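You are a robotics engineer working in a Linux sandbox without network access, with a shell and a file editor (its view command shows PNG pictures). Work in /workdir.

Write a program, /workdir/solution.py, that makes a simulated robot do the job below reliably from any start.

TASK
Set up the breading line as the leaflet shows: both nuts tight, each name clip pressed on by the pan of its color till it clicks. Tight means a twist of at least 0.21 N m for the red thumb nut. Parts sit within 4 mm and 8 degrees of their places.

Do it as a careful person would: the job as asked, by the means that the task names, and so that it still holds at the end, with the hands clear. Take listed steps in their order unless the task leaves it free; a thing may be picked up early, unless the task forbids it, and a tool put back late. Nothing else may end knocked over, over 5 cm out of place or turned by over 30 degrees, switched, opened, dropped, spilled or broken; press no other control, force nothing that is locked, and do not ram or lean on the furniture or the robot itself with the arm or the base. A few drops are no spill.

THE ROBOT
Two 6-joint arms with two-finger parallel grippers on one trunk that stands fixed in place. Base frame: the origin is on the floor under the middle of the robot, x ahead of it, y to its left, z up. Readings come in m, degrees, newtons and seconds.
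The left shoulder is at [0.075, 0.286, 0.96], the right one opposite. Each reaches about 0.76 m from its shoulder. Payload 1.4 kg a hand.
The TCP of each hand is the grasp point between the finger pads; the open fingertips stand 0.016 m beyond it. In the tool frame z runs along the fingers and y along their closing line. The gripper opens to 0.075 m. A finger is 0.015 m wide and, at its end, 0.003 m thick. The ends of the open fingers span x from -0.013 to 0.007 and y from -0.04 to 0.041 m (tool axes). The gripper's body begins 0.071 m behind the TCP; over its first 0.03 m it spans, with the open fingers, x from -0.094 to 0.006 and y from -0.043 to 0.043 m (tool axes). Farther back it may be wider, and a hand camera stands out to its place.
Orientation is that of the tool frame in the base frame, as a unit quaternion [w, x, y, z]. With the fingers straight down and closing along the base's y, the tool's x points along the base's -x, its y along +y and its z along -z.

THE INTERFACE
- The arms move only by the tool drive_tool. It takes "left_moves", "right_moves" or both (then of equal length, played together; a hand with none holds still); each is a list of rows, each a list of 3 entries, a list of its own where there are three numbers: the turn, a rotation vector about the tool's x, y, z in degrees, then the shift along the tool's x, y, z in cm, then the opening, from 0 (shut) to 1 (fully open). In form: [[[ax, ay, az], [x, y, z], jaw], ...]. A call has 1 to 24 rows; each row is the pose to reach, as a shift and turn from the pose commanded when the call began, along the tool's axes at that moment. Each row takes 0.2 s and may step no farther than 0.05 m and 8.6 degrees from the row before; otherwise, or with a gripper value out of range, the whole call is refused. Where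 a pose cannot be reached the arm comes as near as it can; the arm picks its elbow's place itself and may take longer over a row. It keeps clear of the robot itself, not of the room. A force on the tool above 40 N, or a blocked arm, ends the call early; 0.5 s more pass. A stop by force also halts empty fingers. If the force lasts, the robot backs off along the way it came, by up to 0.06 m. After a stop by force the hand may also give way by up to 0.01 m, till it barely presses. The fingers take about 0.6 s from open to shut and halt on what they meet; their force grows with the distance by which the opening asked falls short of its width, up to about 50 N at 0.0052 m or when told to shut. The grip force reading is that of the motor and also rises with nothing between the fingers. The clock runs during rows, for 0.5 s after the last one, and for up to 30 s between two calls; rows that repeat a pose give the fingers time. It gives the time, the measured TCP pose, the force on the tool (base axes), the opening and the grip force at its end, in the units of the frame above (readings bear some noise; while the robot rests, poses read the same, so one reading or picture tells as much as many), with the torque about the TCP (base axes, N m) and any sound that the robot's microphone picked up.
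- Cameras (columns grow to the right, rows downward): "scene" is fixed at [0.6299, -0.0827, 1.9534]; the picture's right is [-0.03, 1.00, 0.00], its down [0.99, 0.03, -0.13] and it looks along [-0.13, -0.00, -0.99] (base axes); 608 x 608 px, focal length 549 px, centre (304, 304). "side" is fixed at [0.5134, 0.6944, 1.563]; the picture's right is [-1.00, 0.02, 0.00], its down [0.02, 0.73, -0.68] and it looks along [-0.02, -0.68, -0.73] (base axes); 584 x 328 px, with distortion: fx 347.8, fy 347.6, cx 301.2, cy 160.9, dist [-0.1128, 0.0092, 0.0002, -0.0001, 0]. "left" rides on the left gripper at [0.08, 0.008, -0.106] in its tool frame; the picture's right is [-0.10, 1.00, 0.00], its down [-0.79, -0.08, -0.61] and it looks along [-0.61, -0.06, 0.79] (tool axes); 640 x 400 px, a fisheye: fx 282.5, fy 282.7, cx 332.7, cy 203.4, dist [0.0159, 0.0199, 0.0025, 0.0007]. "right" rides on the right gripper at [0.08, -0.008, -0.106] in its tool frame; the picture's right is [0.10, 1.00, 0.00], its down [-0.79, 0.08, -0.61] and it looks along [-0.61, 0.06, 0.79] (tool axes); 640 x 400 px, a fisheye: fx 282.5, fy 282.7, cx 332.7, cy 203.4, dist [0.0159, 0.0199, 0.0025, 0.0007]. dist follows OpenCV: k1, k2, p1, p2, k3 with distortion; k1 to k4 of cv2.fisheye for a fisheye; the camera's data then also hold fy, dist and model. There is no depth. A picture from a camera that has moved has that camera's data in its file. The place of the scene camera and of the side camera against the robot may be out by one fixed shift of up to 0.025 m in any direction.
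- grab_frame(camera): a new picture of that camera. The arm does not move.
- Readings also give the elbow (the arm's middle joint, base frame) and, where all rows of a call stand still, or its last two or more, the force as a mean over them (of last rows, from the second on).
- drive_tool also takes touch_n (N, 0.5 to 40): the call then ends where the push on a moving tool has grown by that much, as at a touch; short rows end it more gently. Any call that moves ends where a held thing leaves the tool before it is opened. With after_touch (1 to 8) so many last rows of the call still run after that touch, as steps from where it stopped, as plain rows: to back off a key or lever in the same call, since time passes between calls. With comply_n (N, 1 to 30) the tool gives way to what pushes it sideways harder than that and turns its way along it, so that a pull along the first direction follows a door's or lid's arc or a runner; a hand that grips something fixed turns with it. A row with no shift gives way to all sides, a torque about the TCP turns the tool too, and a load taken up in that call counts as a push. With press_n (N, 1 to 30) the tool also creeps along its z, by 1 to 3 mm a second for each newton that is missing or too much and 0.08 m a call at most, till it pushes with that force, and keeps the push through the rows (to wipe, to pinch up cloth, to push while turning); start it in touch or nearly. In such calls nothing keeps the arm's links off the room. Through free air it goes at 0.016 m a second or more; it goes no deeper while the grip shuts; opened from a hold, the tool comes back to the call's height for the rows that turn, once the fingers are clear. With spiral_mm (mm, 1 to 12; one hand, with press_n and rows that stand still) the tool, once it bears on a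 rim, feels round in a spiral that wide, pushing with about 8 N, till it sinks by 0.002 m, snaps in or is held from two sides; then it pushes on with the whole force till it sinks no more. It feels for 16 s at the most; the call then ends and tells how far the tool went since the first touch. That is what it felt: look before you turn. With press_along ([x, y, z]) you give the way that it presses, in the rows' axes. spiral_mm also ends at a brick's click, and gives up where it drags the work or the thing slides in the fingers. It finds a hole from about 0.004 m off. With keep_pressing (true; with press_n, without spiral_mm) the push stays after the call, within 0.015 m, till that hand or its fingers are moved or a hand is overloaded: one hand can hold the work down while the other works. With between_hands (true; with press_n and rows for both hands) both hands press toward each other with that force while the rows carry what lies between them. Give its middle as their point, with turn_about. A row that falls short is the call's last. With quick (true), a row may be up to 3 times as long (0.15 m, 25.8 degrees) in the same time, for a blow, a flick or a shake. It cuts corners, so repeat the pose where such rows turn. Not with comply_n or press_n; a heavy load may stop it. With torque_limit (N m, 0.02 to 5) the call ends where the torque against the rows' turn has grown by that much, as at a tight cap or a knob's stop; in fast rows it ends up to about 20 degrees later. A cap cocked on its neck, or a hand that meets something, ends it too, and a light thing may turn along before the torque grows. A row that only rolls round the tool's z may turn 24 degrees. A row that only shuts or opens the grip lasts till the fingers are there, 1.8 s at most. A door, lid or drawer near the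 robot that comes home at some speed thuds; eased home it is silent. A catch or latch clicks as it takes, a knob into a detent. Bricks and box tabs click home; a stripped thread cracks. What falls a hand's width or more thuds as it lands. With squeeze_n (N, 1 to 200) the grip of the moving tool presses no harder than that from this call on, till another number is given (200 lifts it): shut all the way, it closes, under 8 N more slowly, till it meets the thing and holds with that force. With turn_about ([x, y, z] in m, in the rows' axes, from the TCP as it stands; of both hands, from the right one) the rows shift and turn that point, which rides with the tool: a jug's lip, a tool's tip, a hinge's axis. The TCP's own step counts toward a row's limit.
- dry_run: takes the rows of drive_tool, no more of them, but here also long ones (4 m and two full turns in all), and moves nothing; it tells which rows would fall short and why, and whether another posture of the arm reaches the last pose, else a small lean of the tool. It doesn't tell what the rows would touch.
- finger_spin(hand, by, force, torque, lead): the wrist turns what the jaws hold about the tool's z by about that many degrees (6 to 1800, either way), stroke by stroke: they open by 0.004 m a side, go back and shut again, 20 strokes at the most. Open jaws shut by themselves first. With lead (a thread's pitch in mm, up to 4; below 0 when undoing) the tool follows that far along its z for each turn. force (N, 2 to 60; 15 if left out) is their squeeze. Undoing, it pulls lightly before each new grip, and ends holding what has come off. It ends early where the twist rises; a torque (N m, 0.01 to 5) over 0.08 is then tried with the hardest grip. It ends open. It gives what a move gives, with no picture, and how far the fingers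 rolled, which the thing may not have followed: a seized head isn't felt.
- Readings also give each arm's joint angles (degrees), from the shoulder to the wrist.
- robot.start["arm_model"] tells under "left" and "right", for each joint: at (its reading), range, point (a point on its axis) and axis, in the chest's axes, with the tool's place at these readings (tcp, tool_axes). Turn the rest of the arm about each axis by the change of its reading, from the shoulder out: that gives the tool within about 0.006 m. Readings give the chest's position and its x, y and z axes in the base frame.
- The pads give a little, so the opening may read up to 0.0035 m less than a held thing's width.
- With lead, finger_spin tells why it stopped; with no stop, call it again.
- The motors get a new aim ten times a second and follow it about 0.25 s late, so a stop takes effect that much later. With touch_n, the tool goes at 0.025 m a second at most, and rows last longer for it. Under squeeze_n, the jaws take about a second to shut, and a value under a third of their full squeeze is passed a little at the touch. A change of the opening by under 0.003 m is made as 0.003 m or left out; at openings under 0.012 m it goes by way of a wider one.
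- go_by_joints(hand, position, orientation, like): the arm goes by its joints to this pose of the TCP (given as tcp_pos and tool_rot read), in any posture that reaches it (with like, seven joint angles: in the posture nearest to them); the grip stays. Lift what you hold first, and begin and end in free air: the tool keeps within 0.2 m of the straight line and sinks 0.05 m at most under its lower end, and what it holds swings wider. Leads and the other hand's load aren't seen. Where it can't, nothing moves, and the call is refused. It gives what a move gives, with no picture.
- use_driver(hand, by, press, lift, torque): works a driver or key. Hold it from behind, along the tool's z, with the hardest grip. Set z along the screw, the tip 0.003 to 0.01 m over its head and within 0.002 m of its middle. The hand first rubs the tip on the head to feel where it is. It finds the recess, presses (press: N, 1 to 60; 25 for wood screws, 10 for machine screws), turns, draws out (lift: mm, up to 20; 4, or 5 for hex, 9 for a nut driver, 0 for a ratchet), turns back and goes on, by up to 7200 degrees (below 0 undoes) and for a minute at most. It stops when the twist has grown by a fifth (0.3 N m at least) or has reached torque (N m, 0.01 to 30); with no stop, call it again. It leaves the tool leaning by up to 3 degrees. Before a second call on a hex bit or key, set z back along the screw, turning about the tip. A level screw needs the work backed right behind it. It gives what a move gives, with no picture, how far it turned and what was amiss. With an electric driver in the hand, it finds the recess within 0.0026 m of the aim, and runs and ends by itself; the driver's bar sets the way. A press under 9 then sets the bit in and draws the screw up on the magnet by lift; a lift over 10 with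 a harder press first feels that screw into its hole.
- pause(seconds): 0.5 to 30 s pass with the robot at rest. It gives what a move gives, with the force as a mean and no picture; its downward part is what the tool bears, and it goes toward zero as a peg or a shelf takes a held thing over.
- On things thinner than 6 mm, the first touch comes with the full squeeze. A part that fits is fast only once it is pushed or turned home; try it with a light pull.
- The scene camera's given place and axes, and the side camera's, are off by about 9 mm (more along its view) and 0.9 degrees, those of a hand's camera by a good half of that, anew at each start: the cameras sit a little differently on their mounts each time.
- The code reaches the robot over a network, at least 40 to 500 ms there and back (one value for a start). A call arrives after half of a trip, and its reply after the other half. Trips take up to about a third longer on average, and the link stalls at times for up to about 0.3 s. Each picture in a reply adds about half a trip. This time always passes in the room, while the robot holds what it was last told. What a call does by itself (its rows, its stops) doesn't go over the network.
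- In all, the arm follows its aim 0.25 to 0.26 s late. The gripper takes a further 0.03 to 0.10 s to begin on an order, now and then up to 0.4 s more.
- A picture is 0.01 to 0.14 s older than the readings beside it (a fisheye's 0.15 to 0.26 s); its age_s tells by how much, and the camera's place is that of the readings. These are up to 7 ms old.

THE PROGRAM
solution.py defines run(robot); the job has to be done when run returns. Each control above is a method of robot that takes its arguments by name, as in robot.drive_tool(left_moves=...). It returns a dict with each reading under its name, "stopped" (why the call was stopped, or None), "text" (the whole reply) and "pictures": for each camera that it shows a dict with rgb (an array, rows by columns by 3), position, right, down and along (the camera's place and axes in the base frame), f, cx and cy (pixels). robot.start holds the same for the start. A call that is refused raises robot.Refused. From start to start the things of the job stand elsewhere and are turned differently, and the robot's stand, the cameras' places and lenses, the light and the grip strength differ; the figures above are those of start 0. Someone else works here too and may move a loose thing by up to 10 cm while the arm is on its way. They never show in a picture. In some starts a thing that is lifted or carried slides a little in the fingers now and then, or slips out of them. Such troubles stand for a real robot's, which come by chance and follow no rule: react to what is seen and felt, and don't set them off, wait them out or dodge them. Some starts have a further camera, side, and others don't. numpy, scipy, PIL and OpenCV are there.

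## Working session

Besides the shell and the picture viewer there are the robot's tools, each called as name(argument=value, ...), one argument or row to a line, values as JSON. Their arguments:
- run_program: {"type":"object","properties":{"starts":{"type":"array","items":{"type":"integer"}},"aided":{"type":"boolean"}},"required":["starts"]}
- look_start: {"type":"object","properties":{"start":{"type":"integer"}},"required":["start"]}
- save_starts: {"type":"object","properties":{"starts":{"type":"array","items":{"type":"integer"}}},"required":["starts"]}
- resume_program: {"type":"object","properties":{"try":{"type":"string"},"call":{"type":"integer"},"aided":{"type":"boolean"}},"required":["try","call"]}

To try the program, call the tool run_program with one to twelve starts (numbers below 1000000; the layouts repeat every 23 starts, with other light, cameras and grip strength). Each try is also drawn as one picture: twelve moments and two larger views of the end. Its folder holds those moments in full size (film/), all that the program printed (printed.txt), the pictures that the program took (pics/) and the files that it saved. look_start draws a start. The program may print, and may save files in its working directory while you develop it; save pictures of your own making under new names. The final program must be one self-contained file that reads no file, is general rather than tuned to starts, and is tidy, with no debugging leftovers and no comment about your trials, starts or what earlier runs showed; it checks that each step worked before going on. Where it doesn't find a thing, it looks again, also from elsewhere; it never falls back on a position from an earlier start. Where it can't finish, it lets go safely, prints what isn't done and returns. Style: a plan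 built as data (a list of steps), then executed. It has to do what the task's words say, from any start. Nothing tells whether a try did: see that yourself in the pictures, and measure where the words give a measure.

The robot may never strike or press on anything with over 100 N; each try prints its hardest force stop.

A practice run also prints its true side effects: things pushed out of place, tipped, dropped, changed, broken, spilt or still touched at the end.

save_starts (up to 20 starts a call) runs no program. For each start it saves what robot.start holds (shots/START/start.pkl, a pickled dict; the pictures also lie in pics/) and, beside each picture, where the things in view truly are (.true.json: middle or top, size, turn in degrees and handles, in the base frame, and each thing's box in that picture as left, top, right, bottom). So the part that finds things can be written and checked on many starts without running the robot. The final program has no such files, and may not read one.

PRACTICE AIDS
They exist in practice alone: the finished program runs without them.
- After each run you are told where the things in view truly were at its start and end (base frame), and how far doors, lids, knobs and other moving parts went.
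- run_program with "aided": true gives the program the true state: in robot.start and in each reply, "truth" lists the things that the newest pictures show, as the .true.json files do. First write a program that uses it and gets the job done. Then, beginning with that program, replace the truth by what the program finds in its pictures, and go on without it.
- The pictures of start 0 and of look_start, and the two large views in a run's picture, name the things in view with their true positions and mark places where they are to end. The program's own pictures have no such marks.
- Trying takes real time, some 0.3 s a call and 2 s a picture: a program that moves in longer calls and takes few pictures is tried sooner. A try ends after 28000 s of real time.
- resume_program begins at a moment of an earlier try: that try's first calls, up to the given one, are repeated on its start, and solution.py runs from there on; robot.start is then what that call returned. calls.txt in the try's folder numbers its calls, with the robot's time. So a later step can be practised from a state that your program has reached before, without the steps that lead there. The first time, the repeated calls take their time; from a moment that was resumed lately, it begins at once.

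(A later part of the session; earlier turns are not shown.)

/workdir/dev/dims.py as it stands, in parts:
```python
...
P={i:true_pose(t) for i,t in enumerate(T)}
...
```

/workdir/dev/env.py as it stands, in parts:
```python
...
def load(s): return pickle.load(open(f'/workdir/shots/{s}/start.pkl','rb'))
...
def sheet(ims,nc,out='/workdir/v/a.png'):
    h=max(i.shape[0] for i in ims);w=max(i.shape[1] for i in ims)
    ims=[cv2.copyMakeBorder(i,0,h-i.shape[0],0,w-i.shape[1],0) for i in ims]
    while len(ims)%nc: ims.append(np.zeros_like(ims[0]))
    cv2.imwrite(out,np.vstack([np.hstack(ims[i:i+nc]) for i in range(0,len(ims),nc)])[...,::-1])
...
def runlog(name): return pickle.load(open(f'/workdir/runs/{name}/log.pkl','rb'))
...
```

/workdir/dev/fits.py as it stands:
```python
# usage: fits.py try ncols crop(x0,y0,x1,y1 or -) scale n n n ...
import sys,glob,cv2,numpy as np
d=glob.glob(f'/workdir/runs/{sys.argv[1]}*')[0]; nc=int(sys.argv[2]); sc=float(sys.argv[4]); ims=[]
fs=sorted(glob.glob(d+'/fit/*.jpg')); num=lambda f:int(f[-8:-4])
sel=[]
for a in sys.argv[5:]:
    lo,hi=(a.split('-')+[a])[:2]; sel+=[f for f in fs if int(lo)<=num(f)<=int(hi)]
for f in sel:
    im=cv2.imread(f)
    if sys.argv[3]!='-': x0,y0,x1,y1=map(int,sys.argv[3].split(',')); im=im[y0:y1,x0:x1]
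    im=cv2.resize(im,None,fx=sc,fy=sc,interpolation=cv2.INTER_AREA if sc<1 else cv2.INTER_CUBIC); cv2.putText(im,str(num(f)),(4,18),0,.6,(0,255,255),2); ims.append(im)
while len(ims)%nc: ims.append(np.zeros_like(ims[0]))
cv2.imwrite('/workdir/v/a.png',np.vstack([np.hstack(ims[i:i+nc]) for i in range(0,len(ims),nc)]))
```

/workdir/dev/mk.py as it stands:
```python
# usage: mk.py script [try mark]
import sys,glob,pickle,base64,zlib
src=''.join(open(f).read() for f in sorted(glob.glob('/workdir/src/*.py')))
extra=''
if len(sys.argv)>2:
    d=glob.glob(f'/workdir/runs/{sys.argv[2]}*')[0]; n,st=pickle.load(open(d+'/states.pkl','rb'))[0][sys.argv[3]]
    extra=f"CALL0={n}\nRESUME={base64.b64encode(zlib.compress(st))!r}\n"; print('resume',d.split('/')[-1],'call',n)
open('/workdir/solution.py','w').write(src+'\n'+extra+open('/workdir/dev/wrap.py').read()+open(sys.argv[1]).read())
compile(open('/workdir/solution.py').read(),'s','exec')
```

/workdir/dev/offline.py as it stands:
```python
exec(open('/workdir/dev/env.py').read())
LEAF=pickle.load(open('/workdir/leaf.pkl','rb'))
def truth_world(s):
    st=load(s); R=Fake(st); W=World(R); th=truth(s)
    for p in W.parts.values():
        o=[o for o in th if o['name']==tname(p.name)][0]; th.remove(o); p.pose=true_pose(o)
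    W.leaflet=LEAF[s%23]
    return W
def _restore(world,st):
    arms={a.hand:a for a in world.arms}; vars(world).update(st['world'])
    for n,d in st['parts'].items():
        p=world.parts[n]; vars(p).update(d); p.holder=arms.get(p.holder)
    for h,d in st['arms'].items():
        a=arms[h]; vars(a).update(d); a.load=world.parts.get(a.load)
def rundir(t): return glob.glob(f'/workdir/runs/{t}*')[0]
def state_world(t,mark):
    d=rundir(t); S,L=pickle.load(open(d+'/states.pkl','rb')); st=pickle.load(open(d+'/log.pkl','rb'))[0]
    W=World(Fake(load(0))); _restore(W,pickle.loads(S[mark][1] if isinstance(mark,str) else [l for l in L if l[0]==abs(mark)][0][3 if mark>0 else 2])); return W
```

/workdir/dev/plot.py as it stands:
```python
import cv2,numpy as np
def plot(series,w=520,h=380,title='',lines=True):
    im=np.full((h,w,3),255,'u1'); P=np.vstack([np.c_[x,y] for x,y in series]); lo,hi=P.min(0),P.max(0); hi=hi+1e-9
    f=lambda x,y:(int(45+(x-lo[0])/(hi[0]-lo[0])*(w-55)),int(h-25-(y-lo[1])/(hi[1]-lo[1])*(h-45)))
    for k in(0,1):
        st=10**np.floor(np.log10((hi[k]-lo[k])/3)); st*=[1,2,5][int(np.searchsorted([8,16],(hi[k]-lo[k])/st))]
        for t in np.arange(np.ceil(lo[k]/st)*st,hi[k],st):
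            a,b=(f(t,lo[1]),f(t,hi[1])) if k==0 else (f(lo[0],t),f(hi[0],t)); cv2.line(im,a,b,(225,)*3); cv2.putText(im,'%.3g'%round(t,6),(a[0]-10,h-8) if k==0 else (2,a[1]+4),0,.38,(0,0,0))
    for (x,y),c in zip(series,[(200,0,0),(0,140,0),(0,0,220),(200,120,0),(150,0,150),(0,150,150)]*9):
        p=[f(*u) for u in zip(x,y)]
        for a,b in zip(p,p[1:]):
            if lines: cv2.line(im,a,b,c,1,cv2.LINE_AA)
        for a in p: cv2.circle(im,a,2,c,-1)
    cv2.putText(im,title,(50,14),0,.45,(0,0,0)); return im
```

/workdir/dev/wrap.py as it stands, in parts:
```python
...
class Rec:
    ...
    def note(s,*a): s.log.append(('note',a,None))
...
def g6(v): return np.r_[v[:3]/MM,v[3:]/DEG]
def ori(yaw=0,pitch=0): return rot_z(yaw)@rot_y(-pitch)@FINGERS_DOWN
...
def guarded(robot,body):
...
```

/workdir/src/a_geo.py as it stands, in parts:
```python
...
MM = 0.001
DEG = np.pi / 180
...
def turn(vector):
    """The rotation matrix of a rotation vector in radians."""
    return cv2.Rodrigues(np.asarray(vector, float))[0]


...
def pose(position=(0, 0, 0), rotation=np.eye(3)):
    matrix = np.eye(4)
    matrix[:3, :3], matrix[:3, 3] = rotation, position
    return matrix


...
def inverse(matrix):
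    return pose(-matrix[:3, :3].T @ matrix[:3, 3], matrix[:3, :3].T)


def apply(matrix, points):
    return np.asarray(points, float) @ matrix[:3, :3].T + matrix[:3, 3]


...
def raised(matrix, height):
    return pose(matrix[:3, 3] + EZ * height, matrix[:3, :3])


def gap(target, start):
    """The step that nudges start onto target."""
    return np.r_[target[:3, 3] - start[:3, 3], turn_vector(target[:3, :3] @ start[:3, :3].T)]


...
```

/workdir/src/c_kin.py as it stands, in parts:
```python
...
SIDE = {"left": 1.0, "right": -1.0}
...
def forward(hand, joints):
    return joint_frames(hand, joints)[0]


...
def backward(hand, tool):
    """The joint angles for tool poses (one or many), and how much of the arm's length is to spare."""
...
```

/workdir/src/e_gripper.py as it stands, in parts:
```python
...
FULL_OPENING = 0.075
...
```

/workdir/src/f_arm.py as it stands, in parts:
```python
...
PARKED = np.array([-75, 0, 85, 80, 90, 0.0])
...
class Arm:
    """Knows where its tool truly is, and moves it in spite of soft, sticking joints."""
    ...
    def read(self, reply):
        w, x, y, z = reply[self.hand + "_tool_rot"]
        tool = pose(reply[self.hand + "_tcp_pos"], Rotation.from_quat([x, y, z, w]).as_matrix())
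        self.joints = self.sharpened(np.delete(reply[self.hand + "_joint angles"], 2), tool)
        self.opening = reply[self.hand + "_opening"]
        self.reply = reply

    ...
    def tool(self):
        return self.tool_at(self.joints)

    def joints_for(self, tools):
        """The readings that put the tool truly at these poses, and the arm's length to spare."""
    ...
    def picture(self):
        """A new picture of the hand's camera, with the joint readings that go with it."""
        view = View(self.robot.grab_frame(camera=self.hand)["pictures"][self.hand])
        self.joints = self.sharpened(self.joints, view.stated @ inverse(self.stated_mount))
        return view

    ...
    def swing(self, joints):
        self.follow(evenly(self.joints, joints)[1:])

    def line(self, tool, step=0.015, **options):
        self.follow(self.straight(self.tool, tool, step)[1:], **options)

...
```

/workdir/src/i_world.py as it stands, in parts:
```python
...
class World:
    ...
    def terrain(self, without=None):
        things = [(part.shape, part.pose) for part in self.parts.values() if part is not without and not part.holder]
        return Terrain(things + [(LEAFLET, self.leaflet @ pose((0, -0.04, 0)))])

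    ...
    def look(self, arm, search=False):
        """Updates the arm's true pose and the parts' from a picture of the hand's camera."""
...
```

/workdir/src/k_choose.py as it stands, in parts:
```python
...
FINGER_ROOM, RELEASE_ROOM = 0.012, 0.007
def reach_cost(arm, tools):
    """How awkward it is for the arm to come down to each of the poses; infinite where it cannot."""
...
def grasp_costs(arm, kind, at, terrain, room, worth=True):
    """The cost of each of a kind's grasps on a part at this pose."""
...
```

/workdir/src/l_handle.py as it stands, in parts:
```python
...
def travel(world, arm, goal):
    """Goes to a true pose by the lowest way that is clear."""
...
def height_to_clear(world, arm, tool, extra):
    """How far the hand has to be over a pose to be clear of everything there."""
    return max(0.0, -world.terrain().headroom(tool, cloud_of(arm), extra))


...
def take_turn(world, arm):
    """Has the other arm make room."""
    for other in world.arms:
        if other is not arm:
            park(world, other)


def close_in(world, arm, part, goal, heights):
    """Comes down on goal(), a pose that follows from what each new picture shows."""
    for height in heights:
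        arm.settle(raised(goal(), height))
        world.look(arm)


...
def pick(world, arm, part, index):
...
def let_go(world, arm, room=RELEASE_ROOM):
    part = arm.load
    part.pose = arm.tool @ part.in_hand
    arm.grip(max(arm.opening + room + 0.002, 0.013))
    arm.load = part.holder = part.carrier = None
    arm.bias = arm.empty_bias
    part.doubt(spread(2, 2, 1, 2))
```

resume_program(
  try="015_start21",
  call=47,
)

```text
start 21: the program ran to its end; ended at 533 s after 220 calls; force stops 0; side effects: bl guard is still touched; picture: runs/019_start21/film.png
truly, at the start (base frame, m): breading frame middle [0.571, 0.168, 0.778], turned -91.0 degrees; white breading pan middle [0.464, 0.555, 0.765], turned 10.0 degrees; yellow breading pan middle [0.638, 0.485, 0.765], turned -68.0 degrees; orange breading pan middle [0.324, 0.551, 0.765], turned -4.0 degrees; sifting grid middle [0.664, -0.127, 0.761], turned 148.0 degrees; draining grid middle [0.463, -0.118, 0.761], turned 158.0 degrees; drip bridge middle [0.536, -0.301, 0.755], turned -83.0 degrees; drip bridge middle [0.294, -0.069, 0.755], turned -172.0 degrees; fork cup middle [0.453, -0.235, 0.782], turned 120.0 degrees; splash guard middle [0.363, 0.183, 0.777], turned -91.0 degrees; starch name clip middle [0.271, 0.207, 0.747], turned 174.0 degrees; egg name clip middle [0.27, 0.286, 0.747], turned 91.0 degrees; crumbs name clip middle [0.275, 0.147, 0.747], turned 106.0 degrees; red thumb nut middle [0.321, 0.404, 0.748], turned -36.0 degrees; red thumb nut middle [0.302, 0.074, 0.748], turned 37.0 degrees
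truly, at the end (base frame, m): breading frame middle [0.571, 0.168, 0.778], turned -91.0 degrees; white breading pan middle [0.464, 0.555, 0.765], turned 10.0 degrees; yellow breading pan middle [0.638, 0.485, 0.765], turned -68.0 degrees; orange breading pan middle [0.324, 0.551, 0.765], turned -4.0 degrees; sifting grid middle [0.664, -0.127, 0.761], turned 148.0 degrees; draining grid middle [0.463, -0.118, 0.761], turned 158.0 degrees; drip bridge middle [0.536, -0.301, 0.755], turned -83.0 degrees; drip bridge middle [0.294, -0.069, 0.755], turned -172.0 degrees; fork cup middle [0.453, -0.235, 0.782], turned 120.0 degrees; splash guard middle [0.526, 0.211, 0.873], turned -92.0 degrees; starch name clip middle [0.271, 0.207, 0.747], turned 174.0 degrees; egg name clip middle [0.27, 0.286, 0.747], turned 91.0 degrees; crumbs name clip middle [0.275, 0.147, 0.747], turned 106.0 degrees; red thumb nut middle [0.321, 0.404, 0.748], turned -36.0 degrees; red thumb nut middle [0.302, 0.074, 0.748], turned 37.0 degrees; breading line leaflet middle [0.854, 0.284, 0.873], turned -89.0 degrees
far held 7 2 3 2 8! 3 8! 2 5 2 9 2 8! 7 8! 8! [ 0.02 -0.85 -0.56 -0.97 -0.12 -0.31] [0.44 2.07 1.15 0.84 0.8  0.94]
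near held 1 2 1 4 5 3 1 3 8 3 8! 3 1 8! 2 8! [ 0.11 -0.49 -0.5  -0.75  0.02 -0.05] [0.44 1.7  1.18 0.82 0.64 0.9 ]
far empty 8! 3 6 1 2 0 3 3 8! 2 2 8! 4 5 8! 8 [ 0.03 -0.25 -0.77  0.45 -0.18  0.12] [0.4  2.29 1.21 1.1  0.94 0.88]
```

```bash
cd /workdir && cat >> dev/wrap.py <<'EOF'
_follow=Arm.follow
def _follow2(self,path,*a,**k):
    q,b,w=self.joints,self.bias,self.band
    try: _follow(self,path,*a,**k)
    finally: self.robot.note('follow',self.hand,self.robot.n,q,np.array(path)[-1],self.joints,b,w,k.get('free',True))
Arm.follow=_follow2
EOF
cat > t.py <<'EOF'
exec(open('/workdir/dev/offline.py').read()); exec(open('/workdir/dev/plot.py').read())
W=state_world('015','guard over'); st,log=runlog('019_start21'); cmd={a.hand:forward(a.hand,a.command) for a in W.arms}; q={a.hand:a.joints for a in W.arms}; A={a.hand:a for a in W.arms}; D=[]
for n,k,r in log:
    h='left' if 'left_moves' in k else 'right'; rows=[cmd[h]@pose(np.array(m[1])/100,turn(np.array(m[0])*DEG)) for m in k[h+'_moves']]; cmd[h]=rows[-1]
    A[h].read(r); lead=backward(h,rows[-2])[0]; mid=backward(h,rows[-1])[0]
    if len(rows)==5: D.append((h,q[h],lead,mid,A[h].joints))
    q[h]=A[h].joints
for h,q0,lead,mid,q1 in D[-28:]: print(lead-q0,'->',q1-q0)
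ims=[]
for j in range(6):
    ims.append(plot([([d[2][j]-d[1][j] for d in S],[d[4][j]-d[1][j] for d in S]) for S in(D[:80],D[80:145],D[145:])],lines=False,title=f'j{j+1}: move against lead',w=600))
sheet(ims,3)
EOF
python t.py
```

```text
[ 0.02 -0.3  -0.2   0.21 -1.06 -1.26] -> [-0.02  0.   -0.   -0.   -0.12 -0.36]
[ 0.02 -0.3  -0.2   0.21  0.02  1.13] -> [ 0.03 -0.02  0.05 -0.03  0.06  0.01]
[ 0.02 -0.3  -0.2   0.21  0.02  1.26] -> [-0.03  0.02 -0.03  0.03 -0.02  0.54]
[ 0.02 -0.3  -0.2   0.21  1.43 -2.07] -> [ 0.04  0.04 -0.08  0.06  0.8  -1.09]
[ 0.02 -0.3  -0.2   0.21 -1.18 -1.12] -> [-0.02 -0.06  0.07 -0.04 -0.35 -0.11]
[ 0.02 -0.3  -0.2  -0.93 -0.05 -0.08] -> [ 0.03 -0.03  0.1  -0.33 -0.01  0.04]
[ 0.02 -0.3  -0.2   0.28  0.96 -0.08] -> [-0.01 -0.01  0.01  0.    0.05 -0.02]
[ 0.48 -2.71  2.25 -1.17 -1.21  1.46] -> [ 0.05 -0.63  2.16 -0.69 -0.46  0.53]
[ 0.03 -0.07 -0.57 -0.99  0.1  -0.04] -> [ 0.02 -0.06  0.12 -0.09  0.07 -0.02]
[ 0.03 -0.07 -0.57 -1.24  0.1  -0.04] -> [ 0.04  0.03 -0.06 -0.57 -0.01 -0.  ]
[ 0.03  2.29 -0.57  0.24  1.1  -0.04] -> [-0.05  0.    0.01  0.13  0.28  0.03]
[ 0.03  0.14 -0.57  0.24 -1.1  -0.04] -> [-0.03  0.04 -0.02 -0.06 -0.36 -0.04]
[ 0.03  0.14 -0.57 -1.51 -0.9  -0.04] -> [-0.03 -0.02 -0.02 -0.71 -0.01  0.07]
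[ 0.03  0.14 -0.57  0.2  -1.15 -0.04] -> [-0.01 -0.    0.08 -0.09 -0.34 -0.04]
[ 0.03  0.14 -0.57  0.2   0.    1.  ] -> [-0.    0.    0.   -0.    0.    0.05]
[ 0.03  0.14 -0.57  0.2   0.    1.  ] -> [ 0.01 -0.    0.    0.    0.    0.  ]
[ 0.03  0.14 -0.57  0.2   0.95  0.08] -> [-0.01  0.   -0.   -0.   -0.01 -0.05]
[ 0.03  0.14 -0.57  0.2   0.1   1.19] -> [-0.    0.    0.   -0.    0.    0.05]
[ 0.03  0.14 -0.57  0.2   0.1   1.19] -> [ 0.09  0.07 -0.18  0.13  0.1   0.41]
[ 0.03  0.14 -0.57  0.2   1.3  -1.45] -> [ 0.04 -0.01  0.01  0.    0.5  -0.59]
[ 0.03  0.14 -2.12  2.43 -0.97  1.07] -> [-0.05 -0.05  0.01  0.7  -0.11  0.3 ]
[ 0.03 -2.36 -0.94  0.45 -1.03 -0.06] -> [-0.   -0.04 -0.01  0.   -0.35 -0.05]
[ 0.03 -2.54 -0.94  0.45  1.05 -0.06] -> [ 0.07 -0.03 -0.27  0.19  0.17  0.  ]
[ 0.03 -0.25 -0.94  0.45  1.08 -1.04] -> [-0.03  0.06 -0.15  0.08  0.22 -0.29]
[ 0.03 -0.25 -0.94  0.45 -0.85  1.07] -> [-0.06  0.07 -0.18  0.07 -0.11  0.11]
[ 0.03 -0.25 -0.94  0.45 -0.92  1.16] -> [ 0.01 -0.02 -0.32  0.19  0.01  0.12]
[ 0.03 -0.25  0.49  0.45 -1.12  0.12] -> [ 0.05 -0.07  0.12 -0.04 -0.04 -0.02]
[ 0.03 -0.25  0.59  0.45 -0.18  0.12] -> [-0.01  0.05  0.1   0.09  0.04  0.02]
```

View /workdir/v/a.png

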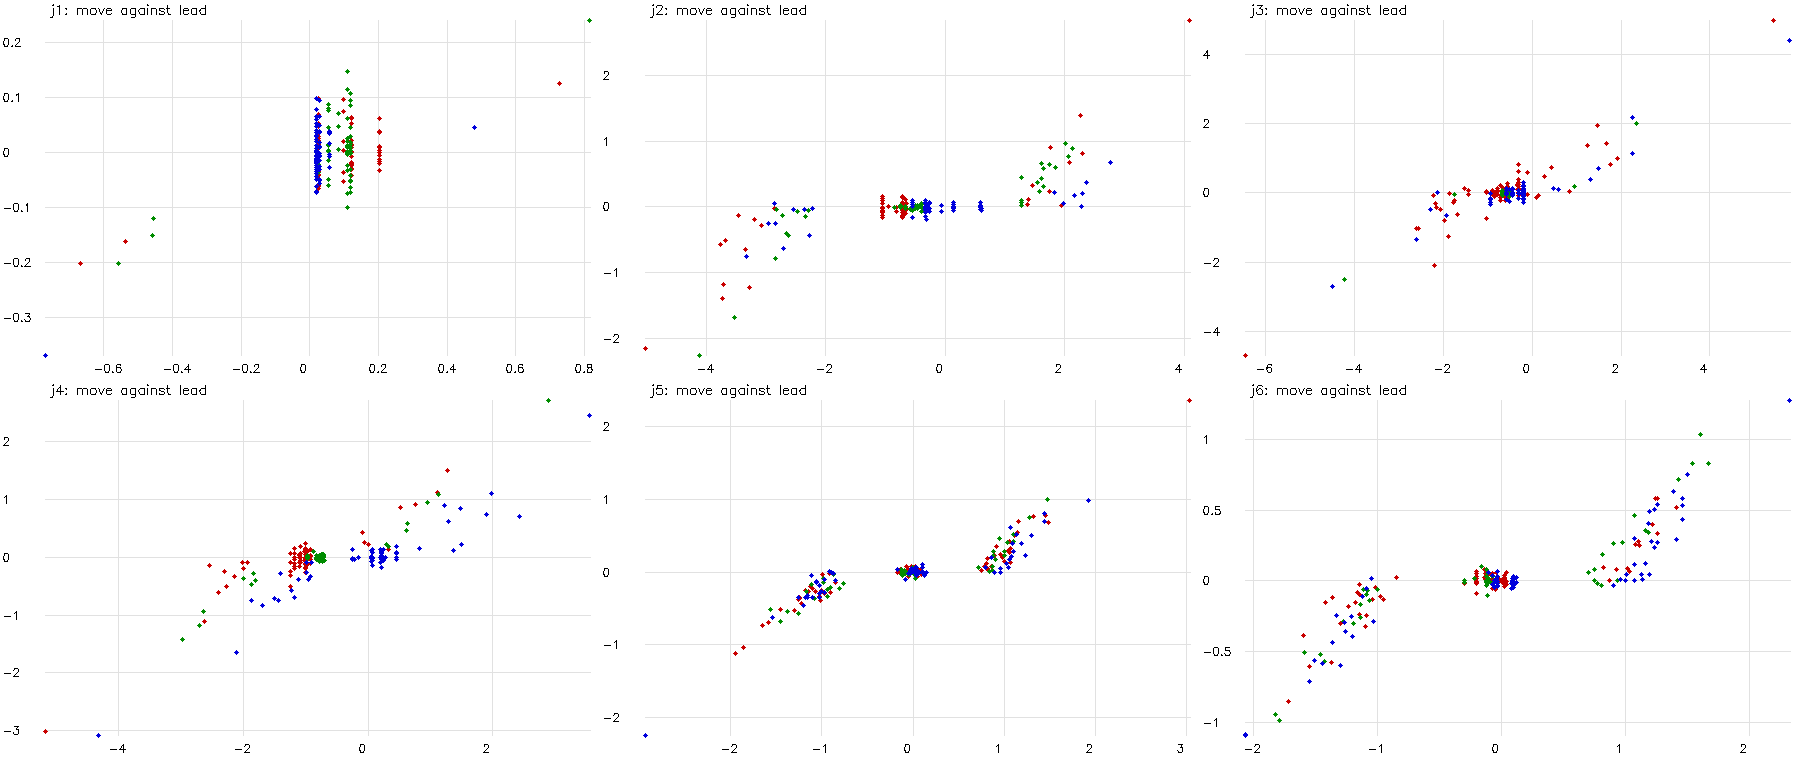

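```bash
cd /workdir && cat dev/dims.py; cat > t.py <<'EOF'
exec(open('/workdir/dev/offline.py').read())
st,log=runlog('015_start21'); P={}; n=0
for name,k,r in log:
    if name=='note': continue
    n+=1
    if name=='grab_frame': P[n]=list(r['pictures'].values())[0]['rgb'][::-1,::-1]
def c(n,x,y,w=45,sc=7): return cv2.resize(np.ascontiguousarray(P[n][y-w:y+w,x-w:x+w]),None,fx=sc,fy=sc,interpolation=cv2.INTER_CUBIC)
sheet([c(24,105,270),c(24,345,205),c(24,450,310),c(28,320,350),c(31,45,170),c(47,575,190)],3)
EOF
python t.py
```

```text
exec(open('dev/env.py').read())
if os.path.exists('par.pkl'): PAR.update(pickle.load(open('par.pkl','rb')))
out=pickle.load(open('fits6.pkl','rb'))
V=[]
for h,pic,rd,cam,q in out:
    v=View(pic);rough_mask(v,toolpose(rd,h),0.075);V.append([v,cam])
T=truth(21)
P={i:true_pose(t) for i,t in enumerate(T)}
FIX=dict(frame=['st'],pan=['top'],guard=['top'],nut=[],clip=[],bridge=['h'],cup=[],drain=['h'],sift=['h'])
for it in range(int(sys.argv[1])):
    SH={k:build(k) for k in PAR}; fits=[];acc={}
    for n,vc in enumerate(V):
        ids=[i for i,t in enumerate(T) if t['name']!='orange breading pan' or n<5]
        B=[Body(KIND[T[i]['name']],SH[KIND[T[i]['name']]],P[i],spread(0.4,0.01,0.01,0.3)) for i in ids]
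        f=Fit(vc[0],vc[1],np.diag(spread(3,3,1,1)**2),B).solve();vc[1]=f.camera;fits.append(f)
        for i,b in zip(ids,B): acc.setdefault(i,[]).append((b.matched,gap(b.pose,P[i])))
    for i,a in acc.items(): P[i]=nudge(P[i],1.3*sum(w*g for w,g in a)/(sum(w for w,g in a)+1e-6))
    print('total',sum(f.weight@f.match for f in fits)/sum(f.weight.sum() for f in fits))
    for kind in PAR:
        use=[]
        for f in fits:
            for b in f.bodies:
                if b.name==kind and b.seen>15: use.append((b.seen/length(b.pose[:3,3]-f.camera[:3,3]),f,b))
        use=sorted(use,key=lambda u:-u[0])[:14]
        def score(par):
            sh=build(kind,par);tot=0
            for _,f,b in use:
                g=Fit(f.view,f.camera,np.eye(6),[Body('',sh,b.pose,np.eye(6))]);g.choose_samples()
                if len(g.owner)<3: continue
                px,nr,w,_=g.linearise(g.state);o,s=f.view.edge_profiles(px,nr,3)
                a,m,c=s[:,:-2],s[:,1:-1],s[:,2:];pk=m*((m>a)&(m>=c));pl=o[1:-1]+0.25*((c-a)/(2*m-a-c+1e-6)).clip(-1,1)
                tot+=w@((pk*np.exp(-0.5*(pl/0.8)**2)).max(1)-0.4)
            return tot
        par=PAR[kind]
        for k in par:
            if k in FIX[kind]: continue
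            ds=[-3,-2,-1,-.5,0,.5,1,2,3] if it<int(sys.argv[2]) else [-.6,-.3,0,.3,.6]
            ds=[d for d in ds if par[k]+d>0.4 or par[k]<=0]
            sc=np.array([score({**par,k:par[k]+d}) for d in ds]);j=sc.argmax();d=ds[j]
            if 0<j<len(ds)-1:
                c=np.polyfit(ds[j-1:j+2],sc[j-1:j+2],2);d=-c[1]/2/c[0]
            par[k]=round(float(par[k]+d),2)
        print(kind,par,flush=True)
pickle.dump(PAR,open('par.pkl','wb'))
pickle.dump([(o[0],o[1],o[2],v[1],o[4]) for o,v in zip(out,V)],open('fits6.pkl','wb'))
pickle.dump([draw(f,3) for f in fits],open('/tmp/dr.pkl','wb'))
```

View /workdir/v/a.png

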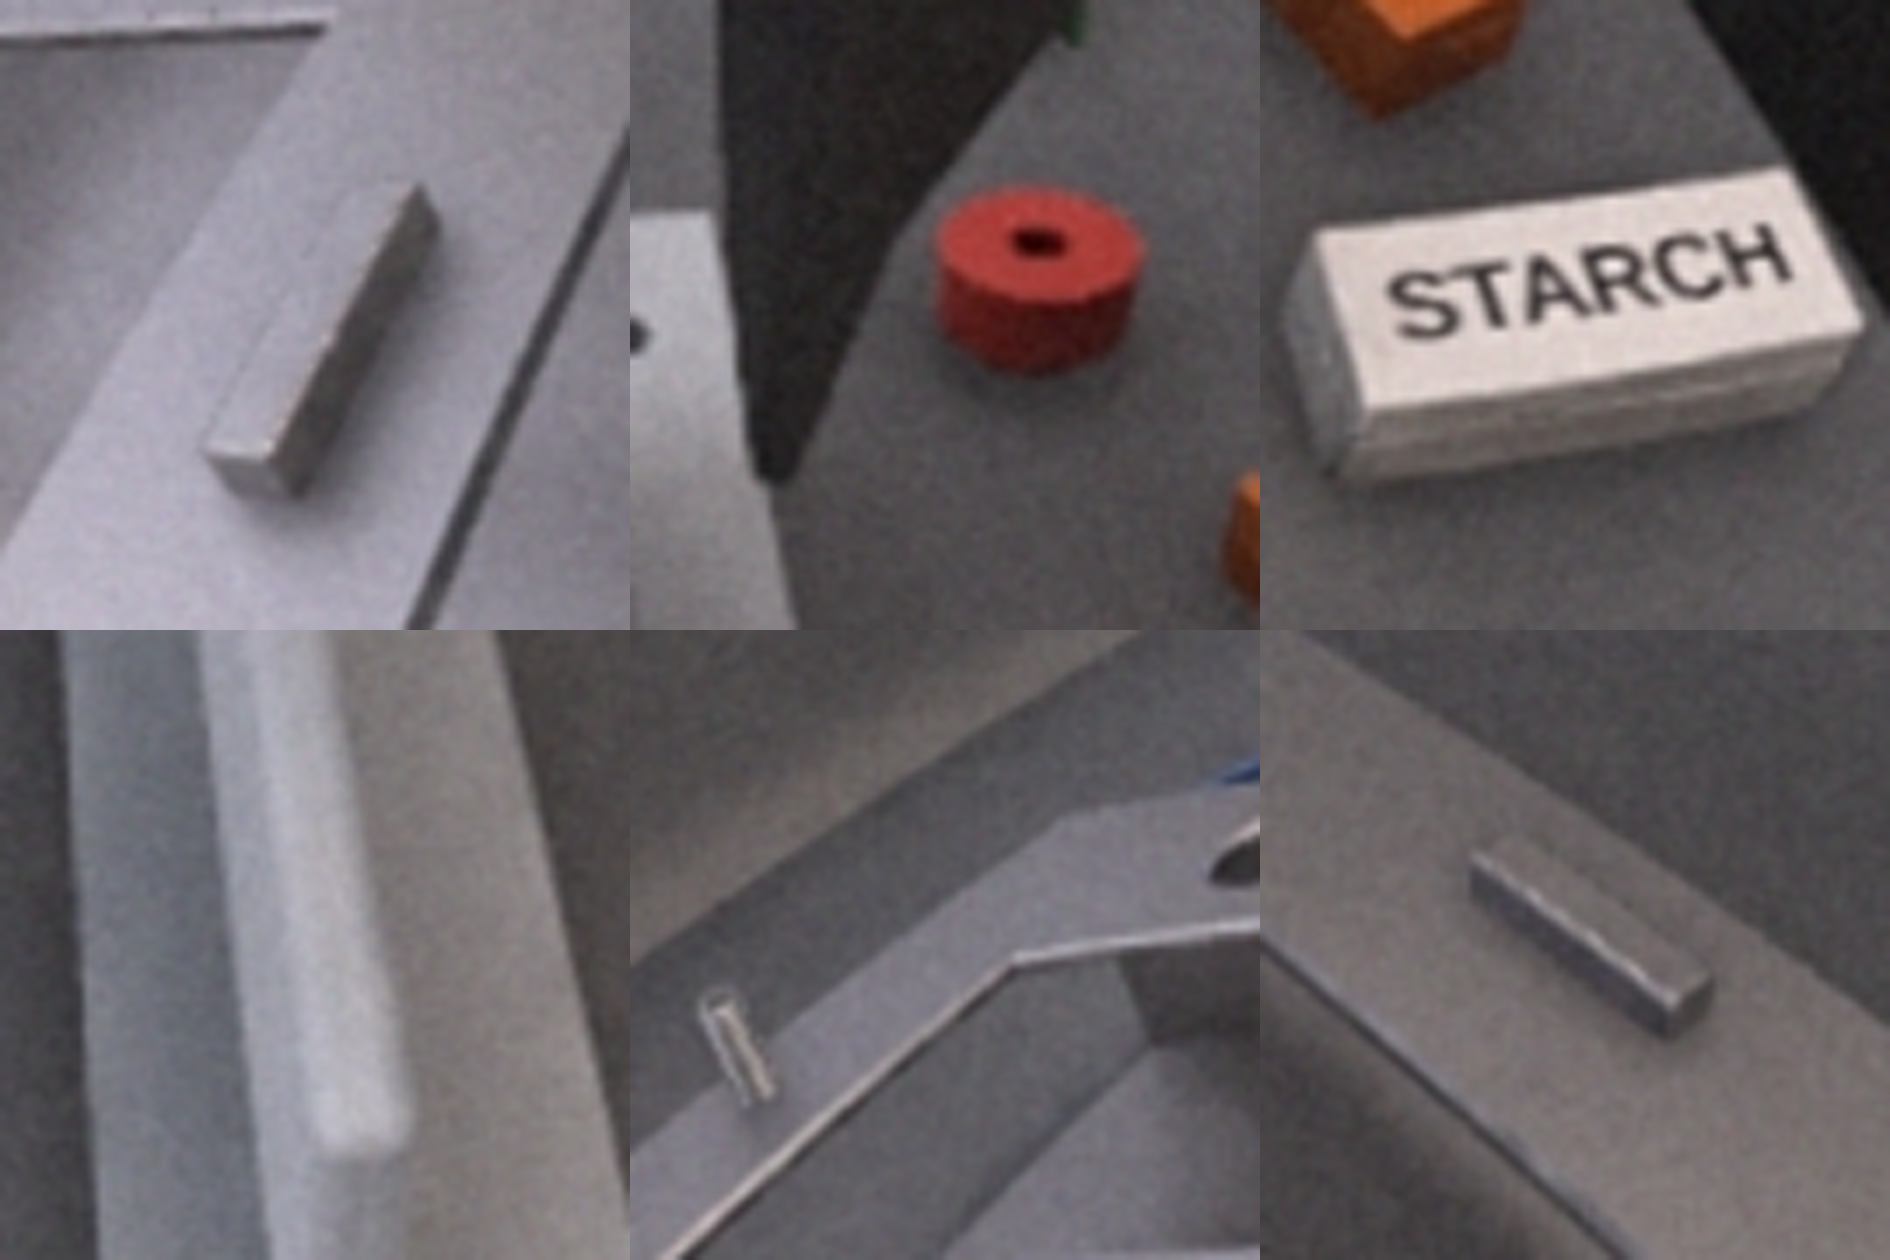

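```bash
cd /workdir && cat > dev/e6.py <<'EOF'
def peek(world,arm,p,head,pitch,at=(0.03,0,0.012)):
    take_turn(world,arm); arm.jaw=FULL_OPENING
    T=pose(p,ori(head,pitch))@pose(-np.array(at)); T=raised(T,height_to_clear(world,arm,T,3)+0.004)
    if not np.isfinite(reach_cost(arm,T[None])[0]): print('skip',p,head,pitch); return
    travel(world,arm,T); world.look(arm,True); print(world.robot.n,end=' ')
def body(world):
    L,R=world.arms; P=world.parts; F=world.frame.pose; at=lambda n,*p:apply(P[n].pose,np.array(p)*MM)
    for p,views in((at('frame',-110,98,65),((0,48),(-30,50),(20,45))),(at('frame',-105,-98,60),((0,10),(-60,25),(0,42))),(at('frame',0,-98,60),((-90,10),(-40,40))),
                   (at('guard',-110,0,5),((-90,0),(-90,30),(0,10),(-40,35))),(at('nut 1',0,0,8),((0,0),(0,40))),(at('egg clip',0,0,7),((0,0),(-60,10))),(at('white pan',0,-60,45),((0,20),(60,45)))):
        for h,t in views: peek(world,L,p,h,t)
    for p,views in((at('frame',190,31,56),((30,40),(0,45))),(at('draining grid',0,0,10),((0,0),(0,48),(60,48),(90,20))),(at('sifting grid',0,0,10),((20,50),)),(at('bridge 2',0,50,10),((0,0),(90,30),(60,45))),(at('bridge 2',0,0,15),((0,20),)),(at('cup',0,0,60),((0,0),(0,50)))):
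        for h,t in views: peek(world,R,p,h,t)
    for holder,viewer,n in((L,R,'egg clip'),(R,L,'draining grid'),(R,L,'bridge 2'),(L,R,'nut 1')):
        part=P[n]; s=SIDE[holder.hand]; k=part.kind
        c=grasp_costs(holder,k,part.pose,world.terrain(),FINGER_ROOM)+3*k.costs; assert c.min()<8; home=part.pose
        pick(world,holder,part,c.argmin()); print('\n',n,holder.opening,g6(gap(inverse(part.in_hand),k.grasps[c.argmin()])),end=' ')
        travel(world,holder,pose((0.38,0.02*s,1.0),ori(-60*s,80)))
        p=apply(holder.tool@part.in_hand,(0,0,0))
        for pitch in(95,115):
            T=pose(p,ori(60*s,pitch))@pose((-0.035,0,-0.045)); 
            if pitch==95: viewer.jaw=FULL_OPENING; viewer.swing(viewer.joints_for(T@pose((0,0,-0.08)))[0])
            viewer.line(T); viewer.picture(); print(world.robot.n,end=' ')
        viewer.line(T@pose((0,0,-0.08))); viewer.swing(PARKED)
        goal=lambda:home@inverse(part.in_hand)
        travel(world,holder,raised(goal(),0.03)); world.look(holder,True); close_in(world,holder,part,goal,(0.006,)); holder.line(goal()); let_go(world,holder); holder.line(raised(holder.tool,0.05)); world.look(holder,True); print(g6(gap(part.pose,home)))
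def run(robot): guarded(robot,body)
EOF
python dev/mk.py dev/e6.py 015 awake
```

```text
resume 015_start21 call 21
```

resume_program(
  try="015_start21",
  call=21,
)

```text
start 21: the program ran to its end; ended at 475 s after 153 calls; force stops 1, the hardest at 47 N; side effects: bl bridge1 is still touched; bl guard is still touched; picture: runs/020_start21/film.png
truly, at the start (base frame, m): breading frame middle [0.571, 0.168, 0.778], turned -91.0 degrees; white breading pan middle [0.464, 0.555, 0.765], turned 10.0 degrees; yellow breading pan middle [0.638, 0.485, 0.765], turned -68.0 degrees; orange breading pan middle [0.324, 0.551, 0.765], turned -4.0 degrees; sifting grid middle [0.664, -0.127, 0.761], turned 148.0 degrees; draining grid middle [0.463, -0.118, 0.761], turned 158.0 degrees; drip bridge middle [0.536, -0.301, 0.755], turned -83.0 degrees; drip bridge middle [0.294, -0.069, 0.755], turned -172.0 degrees; fork cup middle [0.453, -0.235, 0.782], turned 120.0 degrees; splash guard middle [0.363, 0.183, 0.777], turned -91.0 degrees; starch name clip middle [0.271, 0.207, 0.747], turned 174.0 degrees; egg name clip middle [0.27, 0.286, 0.747], turned 91.0 degrees; crumbs name clip middle [0.275, 0.147, 0.747], turned 106.0 degrees; red thumb nut middle [0.321, 0.404, 0.748], turned -36.0 degrees; red thumb nut middle [0.302, 0.074, 0.748], turned 37.0 degrees
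truly, at the end (base frame, m): breading frame middle [0.571, 0.168, 0.778], turned -91.0 degrees; white breading pan middle [0.464, 0.555, 0.765], turned 10.0 degrees; yellow breading pan middle [0.638, 0.485, 0.765], turned -68.0 degrees; orange breading pan middle [0.324, 0.551, 0.765], turned -4.0 degrees; sifting grid middle [0.664, -0.127, 0.761], turned 148.0 degrees; draining grid middle [0.482, -0.127, 0.761], turned 175.0 degrees; drip bridge middle [0.606, -0.355, 0.755], turned -30.0 degrees; drip bridge middle [0.402, 0.029, 0.993], turned 151.0 degrees; fork cup middle [0.53, -0.365, 0.76], turned -124.0 degrees; splash guard middle [0.357, 0.194, 0.778], turned -92.0 degrees; starch name clip middle [0.271, 0.207, 0.747], turned 174.0 degrees; egg name clip middle [0.269, 0.285, 0.747], turned 91.0 degrees; crumbs name clip middle [0.275, 0.147, 0.747], turned 106.0 degrees; red thumb nut middle [0.321, 0.404, 0.748], turned -36.0 degrees; red thumb nut middle [0.302, 0.074, 0.748], turned 37.0 degrees
24 26 28 30 32 34 37 39 42 44 46 48 50 52 54 56 58 60 skip [ 0.6 -0.   0.8] 30 40
64 skip [ 0.4 -0.2  0.7] 0 0
66 68 70 73 76 79 81 83 85 87 
 egg clip 0.0191 [-0.9  0.   0.2  0.4  0.1 -0.1] 105 107 [-1.1 -0.5  0.3  0.1  0.   0.1]

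 draining grid 0.0 [ 2.9 -1.5  3.1  1.9 -2.9 -1.6] 138 140 [-5.6  0.6 -3.3 -0.6 -1.5  5.4]

 bridge 2 0.0029 [-0.8  0.2 -0.  -1.  -1.8  0.3] 170 172   STOP 173 stopped in row 7 (left hand): the force on the tool passed its limit at 47 N (the readings are from after the stop); the commanded pose is now the measured one
Traceback (most recent call last):
  File "solution.py", line 1160, in guarded
    try: body(world)
         ~~~~^^^^^^^
  File "solution.py", line 1191, in body
    viewer.line(T@pose((0,0,-0.08))); viewer.swing(PARKED)
    ~~~~~~~~~~~^^^^^^^^^^^^^^^^^^^^^
  File "solution.py", line 651, in line
    self.follow(self.straight(self.tool, tool, step)[1:], **options)
    ~~~~~~~~~~~^^^^^^^^^^^^^^^^^^^^^^^^^^^^^^^^^^^^^^^^^^^^^^^^^^^^^
  File "solution.py", line 1166, in _follow2
    try: _follow(self,path,*a,**k)
         ~~~~~~~^^^^^^^^^^^^^^^^^^
  File "solution.py", line 634, in follow
    self.send(commands + commands[-1:] * hold + [rest + self.bias] * free, **options)
    ~~~~~~~~~^^^^^^^^^^^^^^^^^^^^^^^^^^^^^^^^^^^^^^^^^^^^^^^^^^^^^^^^^^^^^^^^^^^^^^^^
  File "solution.py", line 618, in send
    raise Trouble(f"the {self.hand} arm was stopped: {reason}")
<run_path>.Trouble: the left arm was stopped: stopped in row 7 (left hand): the force on the tool passed its limit at 47 N (the readings are from after the stop); the commanded pose is now the measured one
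```

View /workdir/runs/020_start21/film.png

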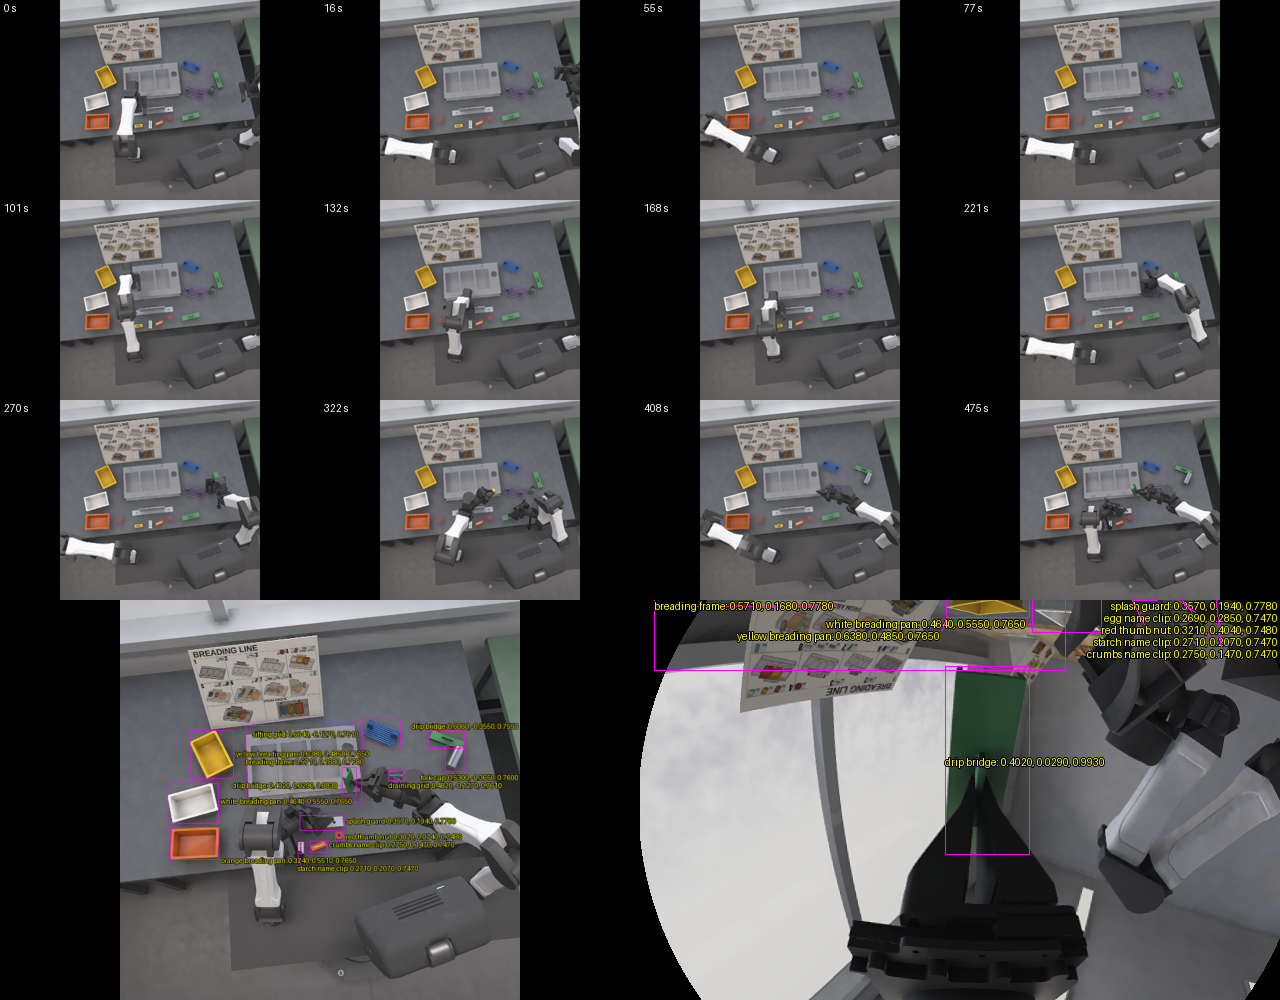

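```bash
cd /workdir && python dev/fits.py 020 4 - 0.37 64-87 110-160; cat >> dev/offline.py <<'EOF'
def pictures(t,n0=None):
    d=rundir(t); st,log=pickle.load(open(d+'/log.pkl','rb')); total=len(open(d+'/calls.txt').read().strip().split('\n')); n=total-sum(l[0]!='note' for l in log); P={}
    for name,k,r in log:
        if name=='note': continue
        n+=1
        if name=='grab_frame': P[n]=list(r['pictures'].values())[0]
    return P
EOF
```

```text
(no output)
```

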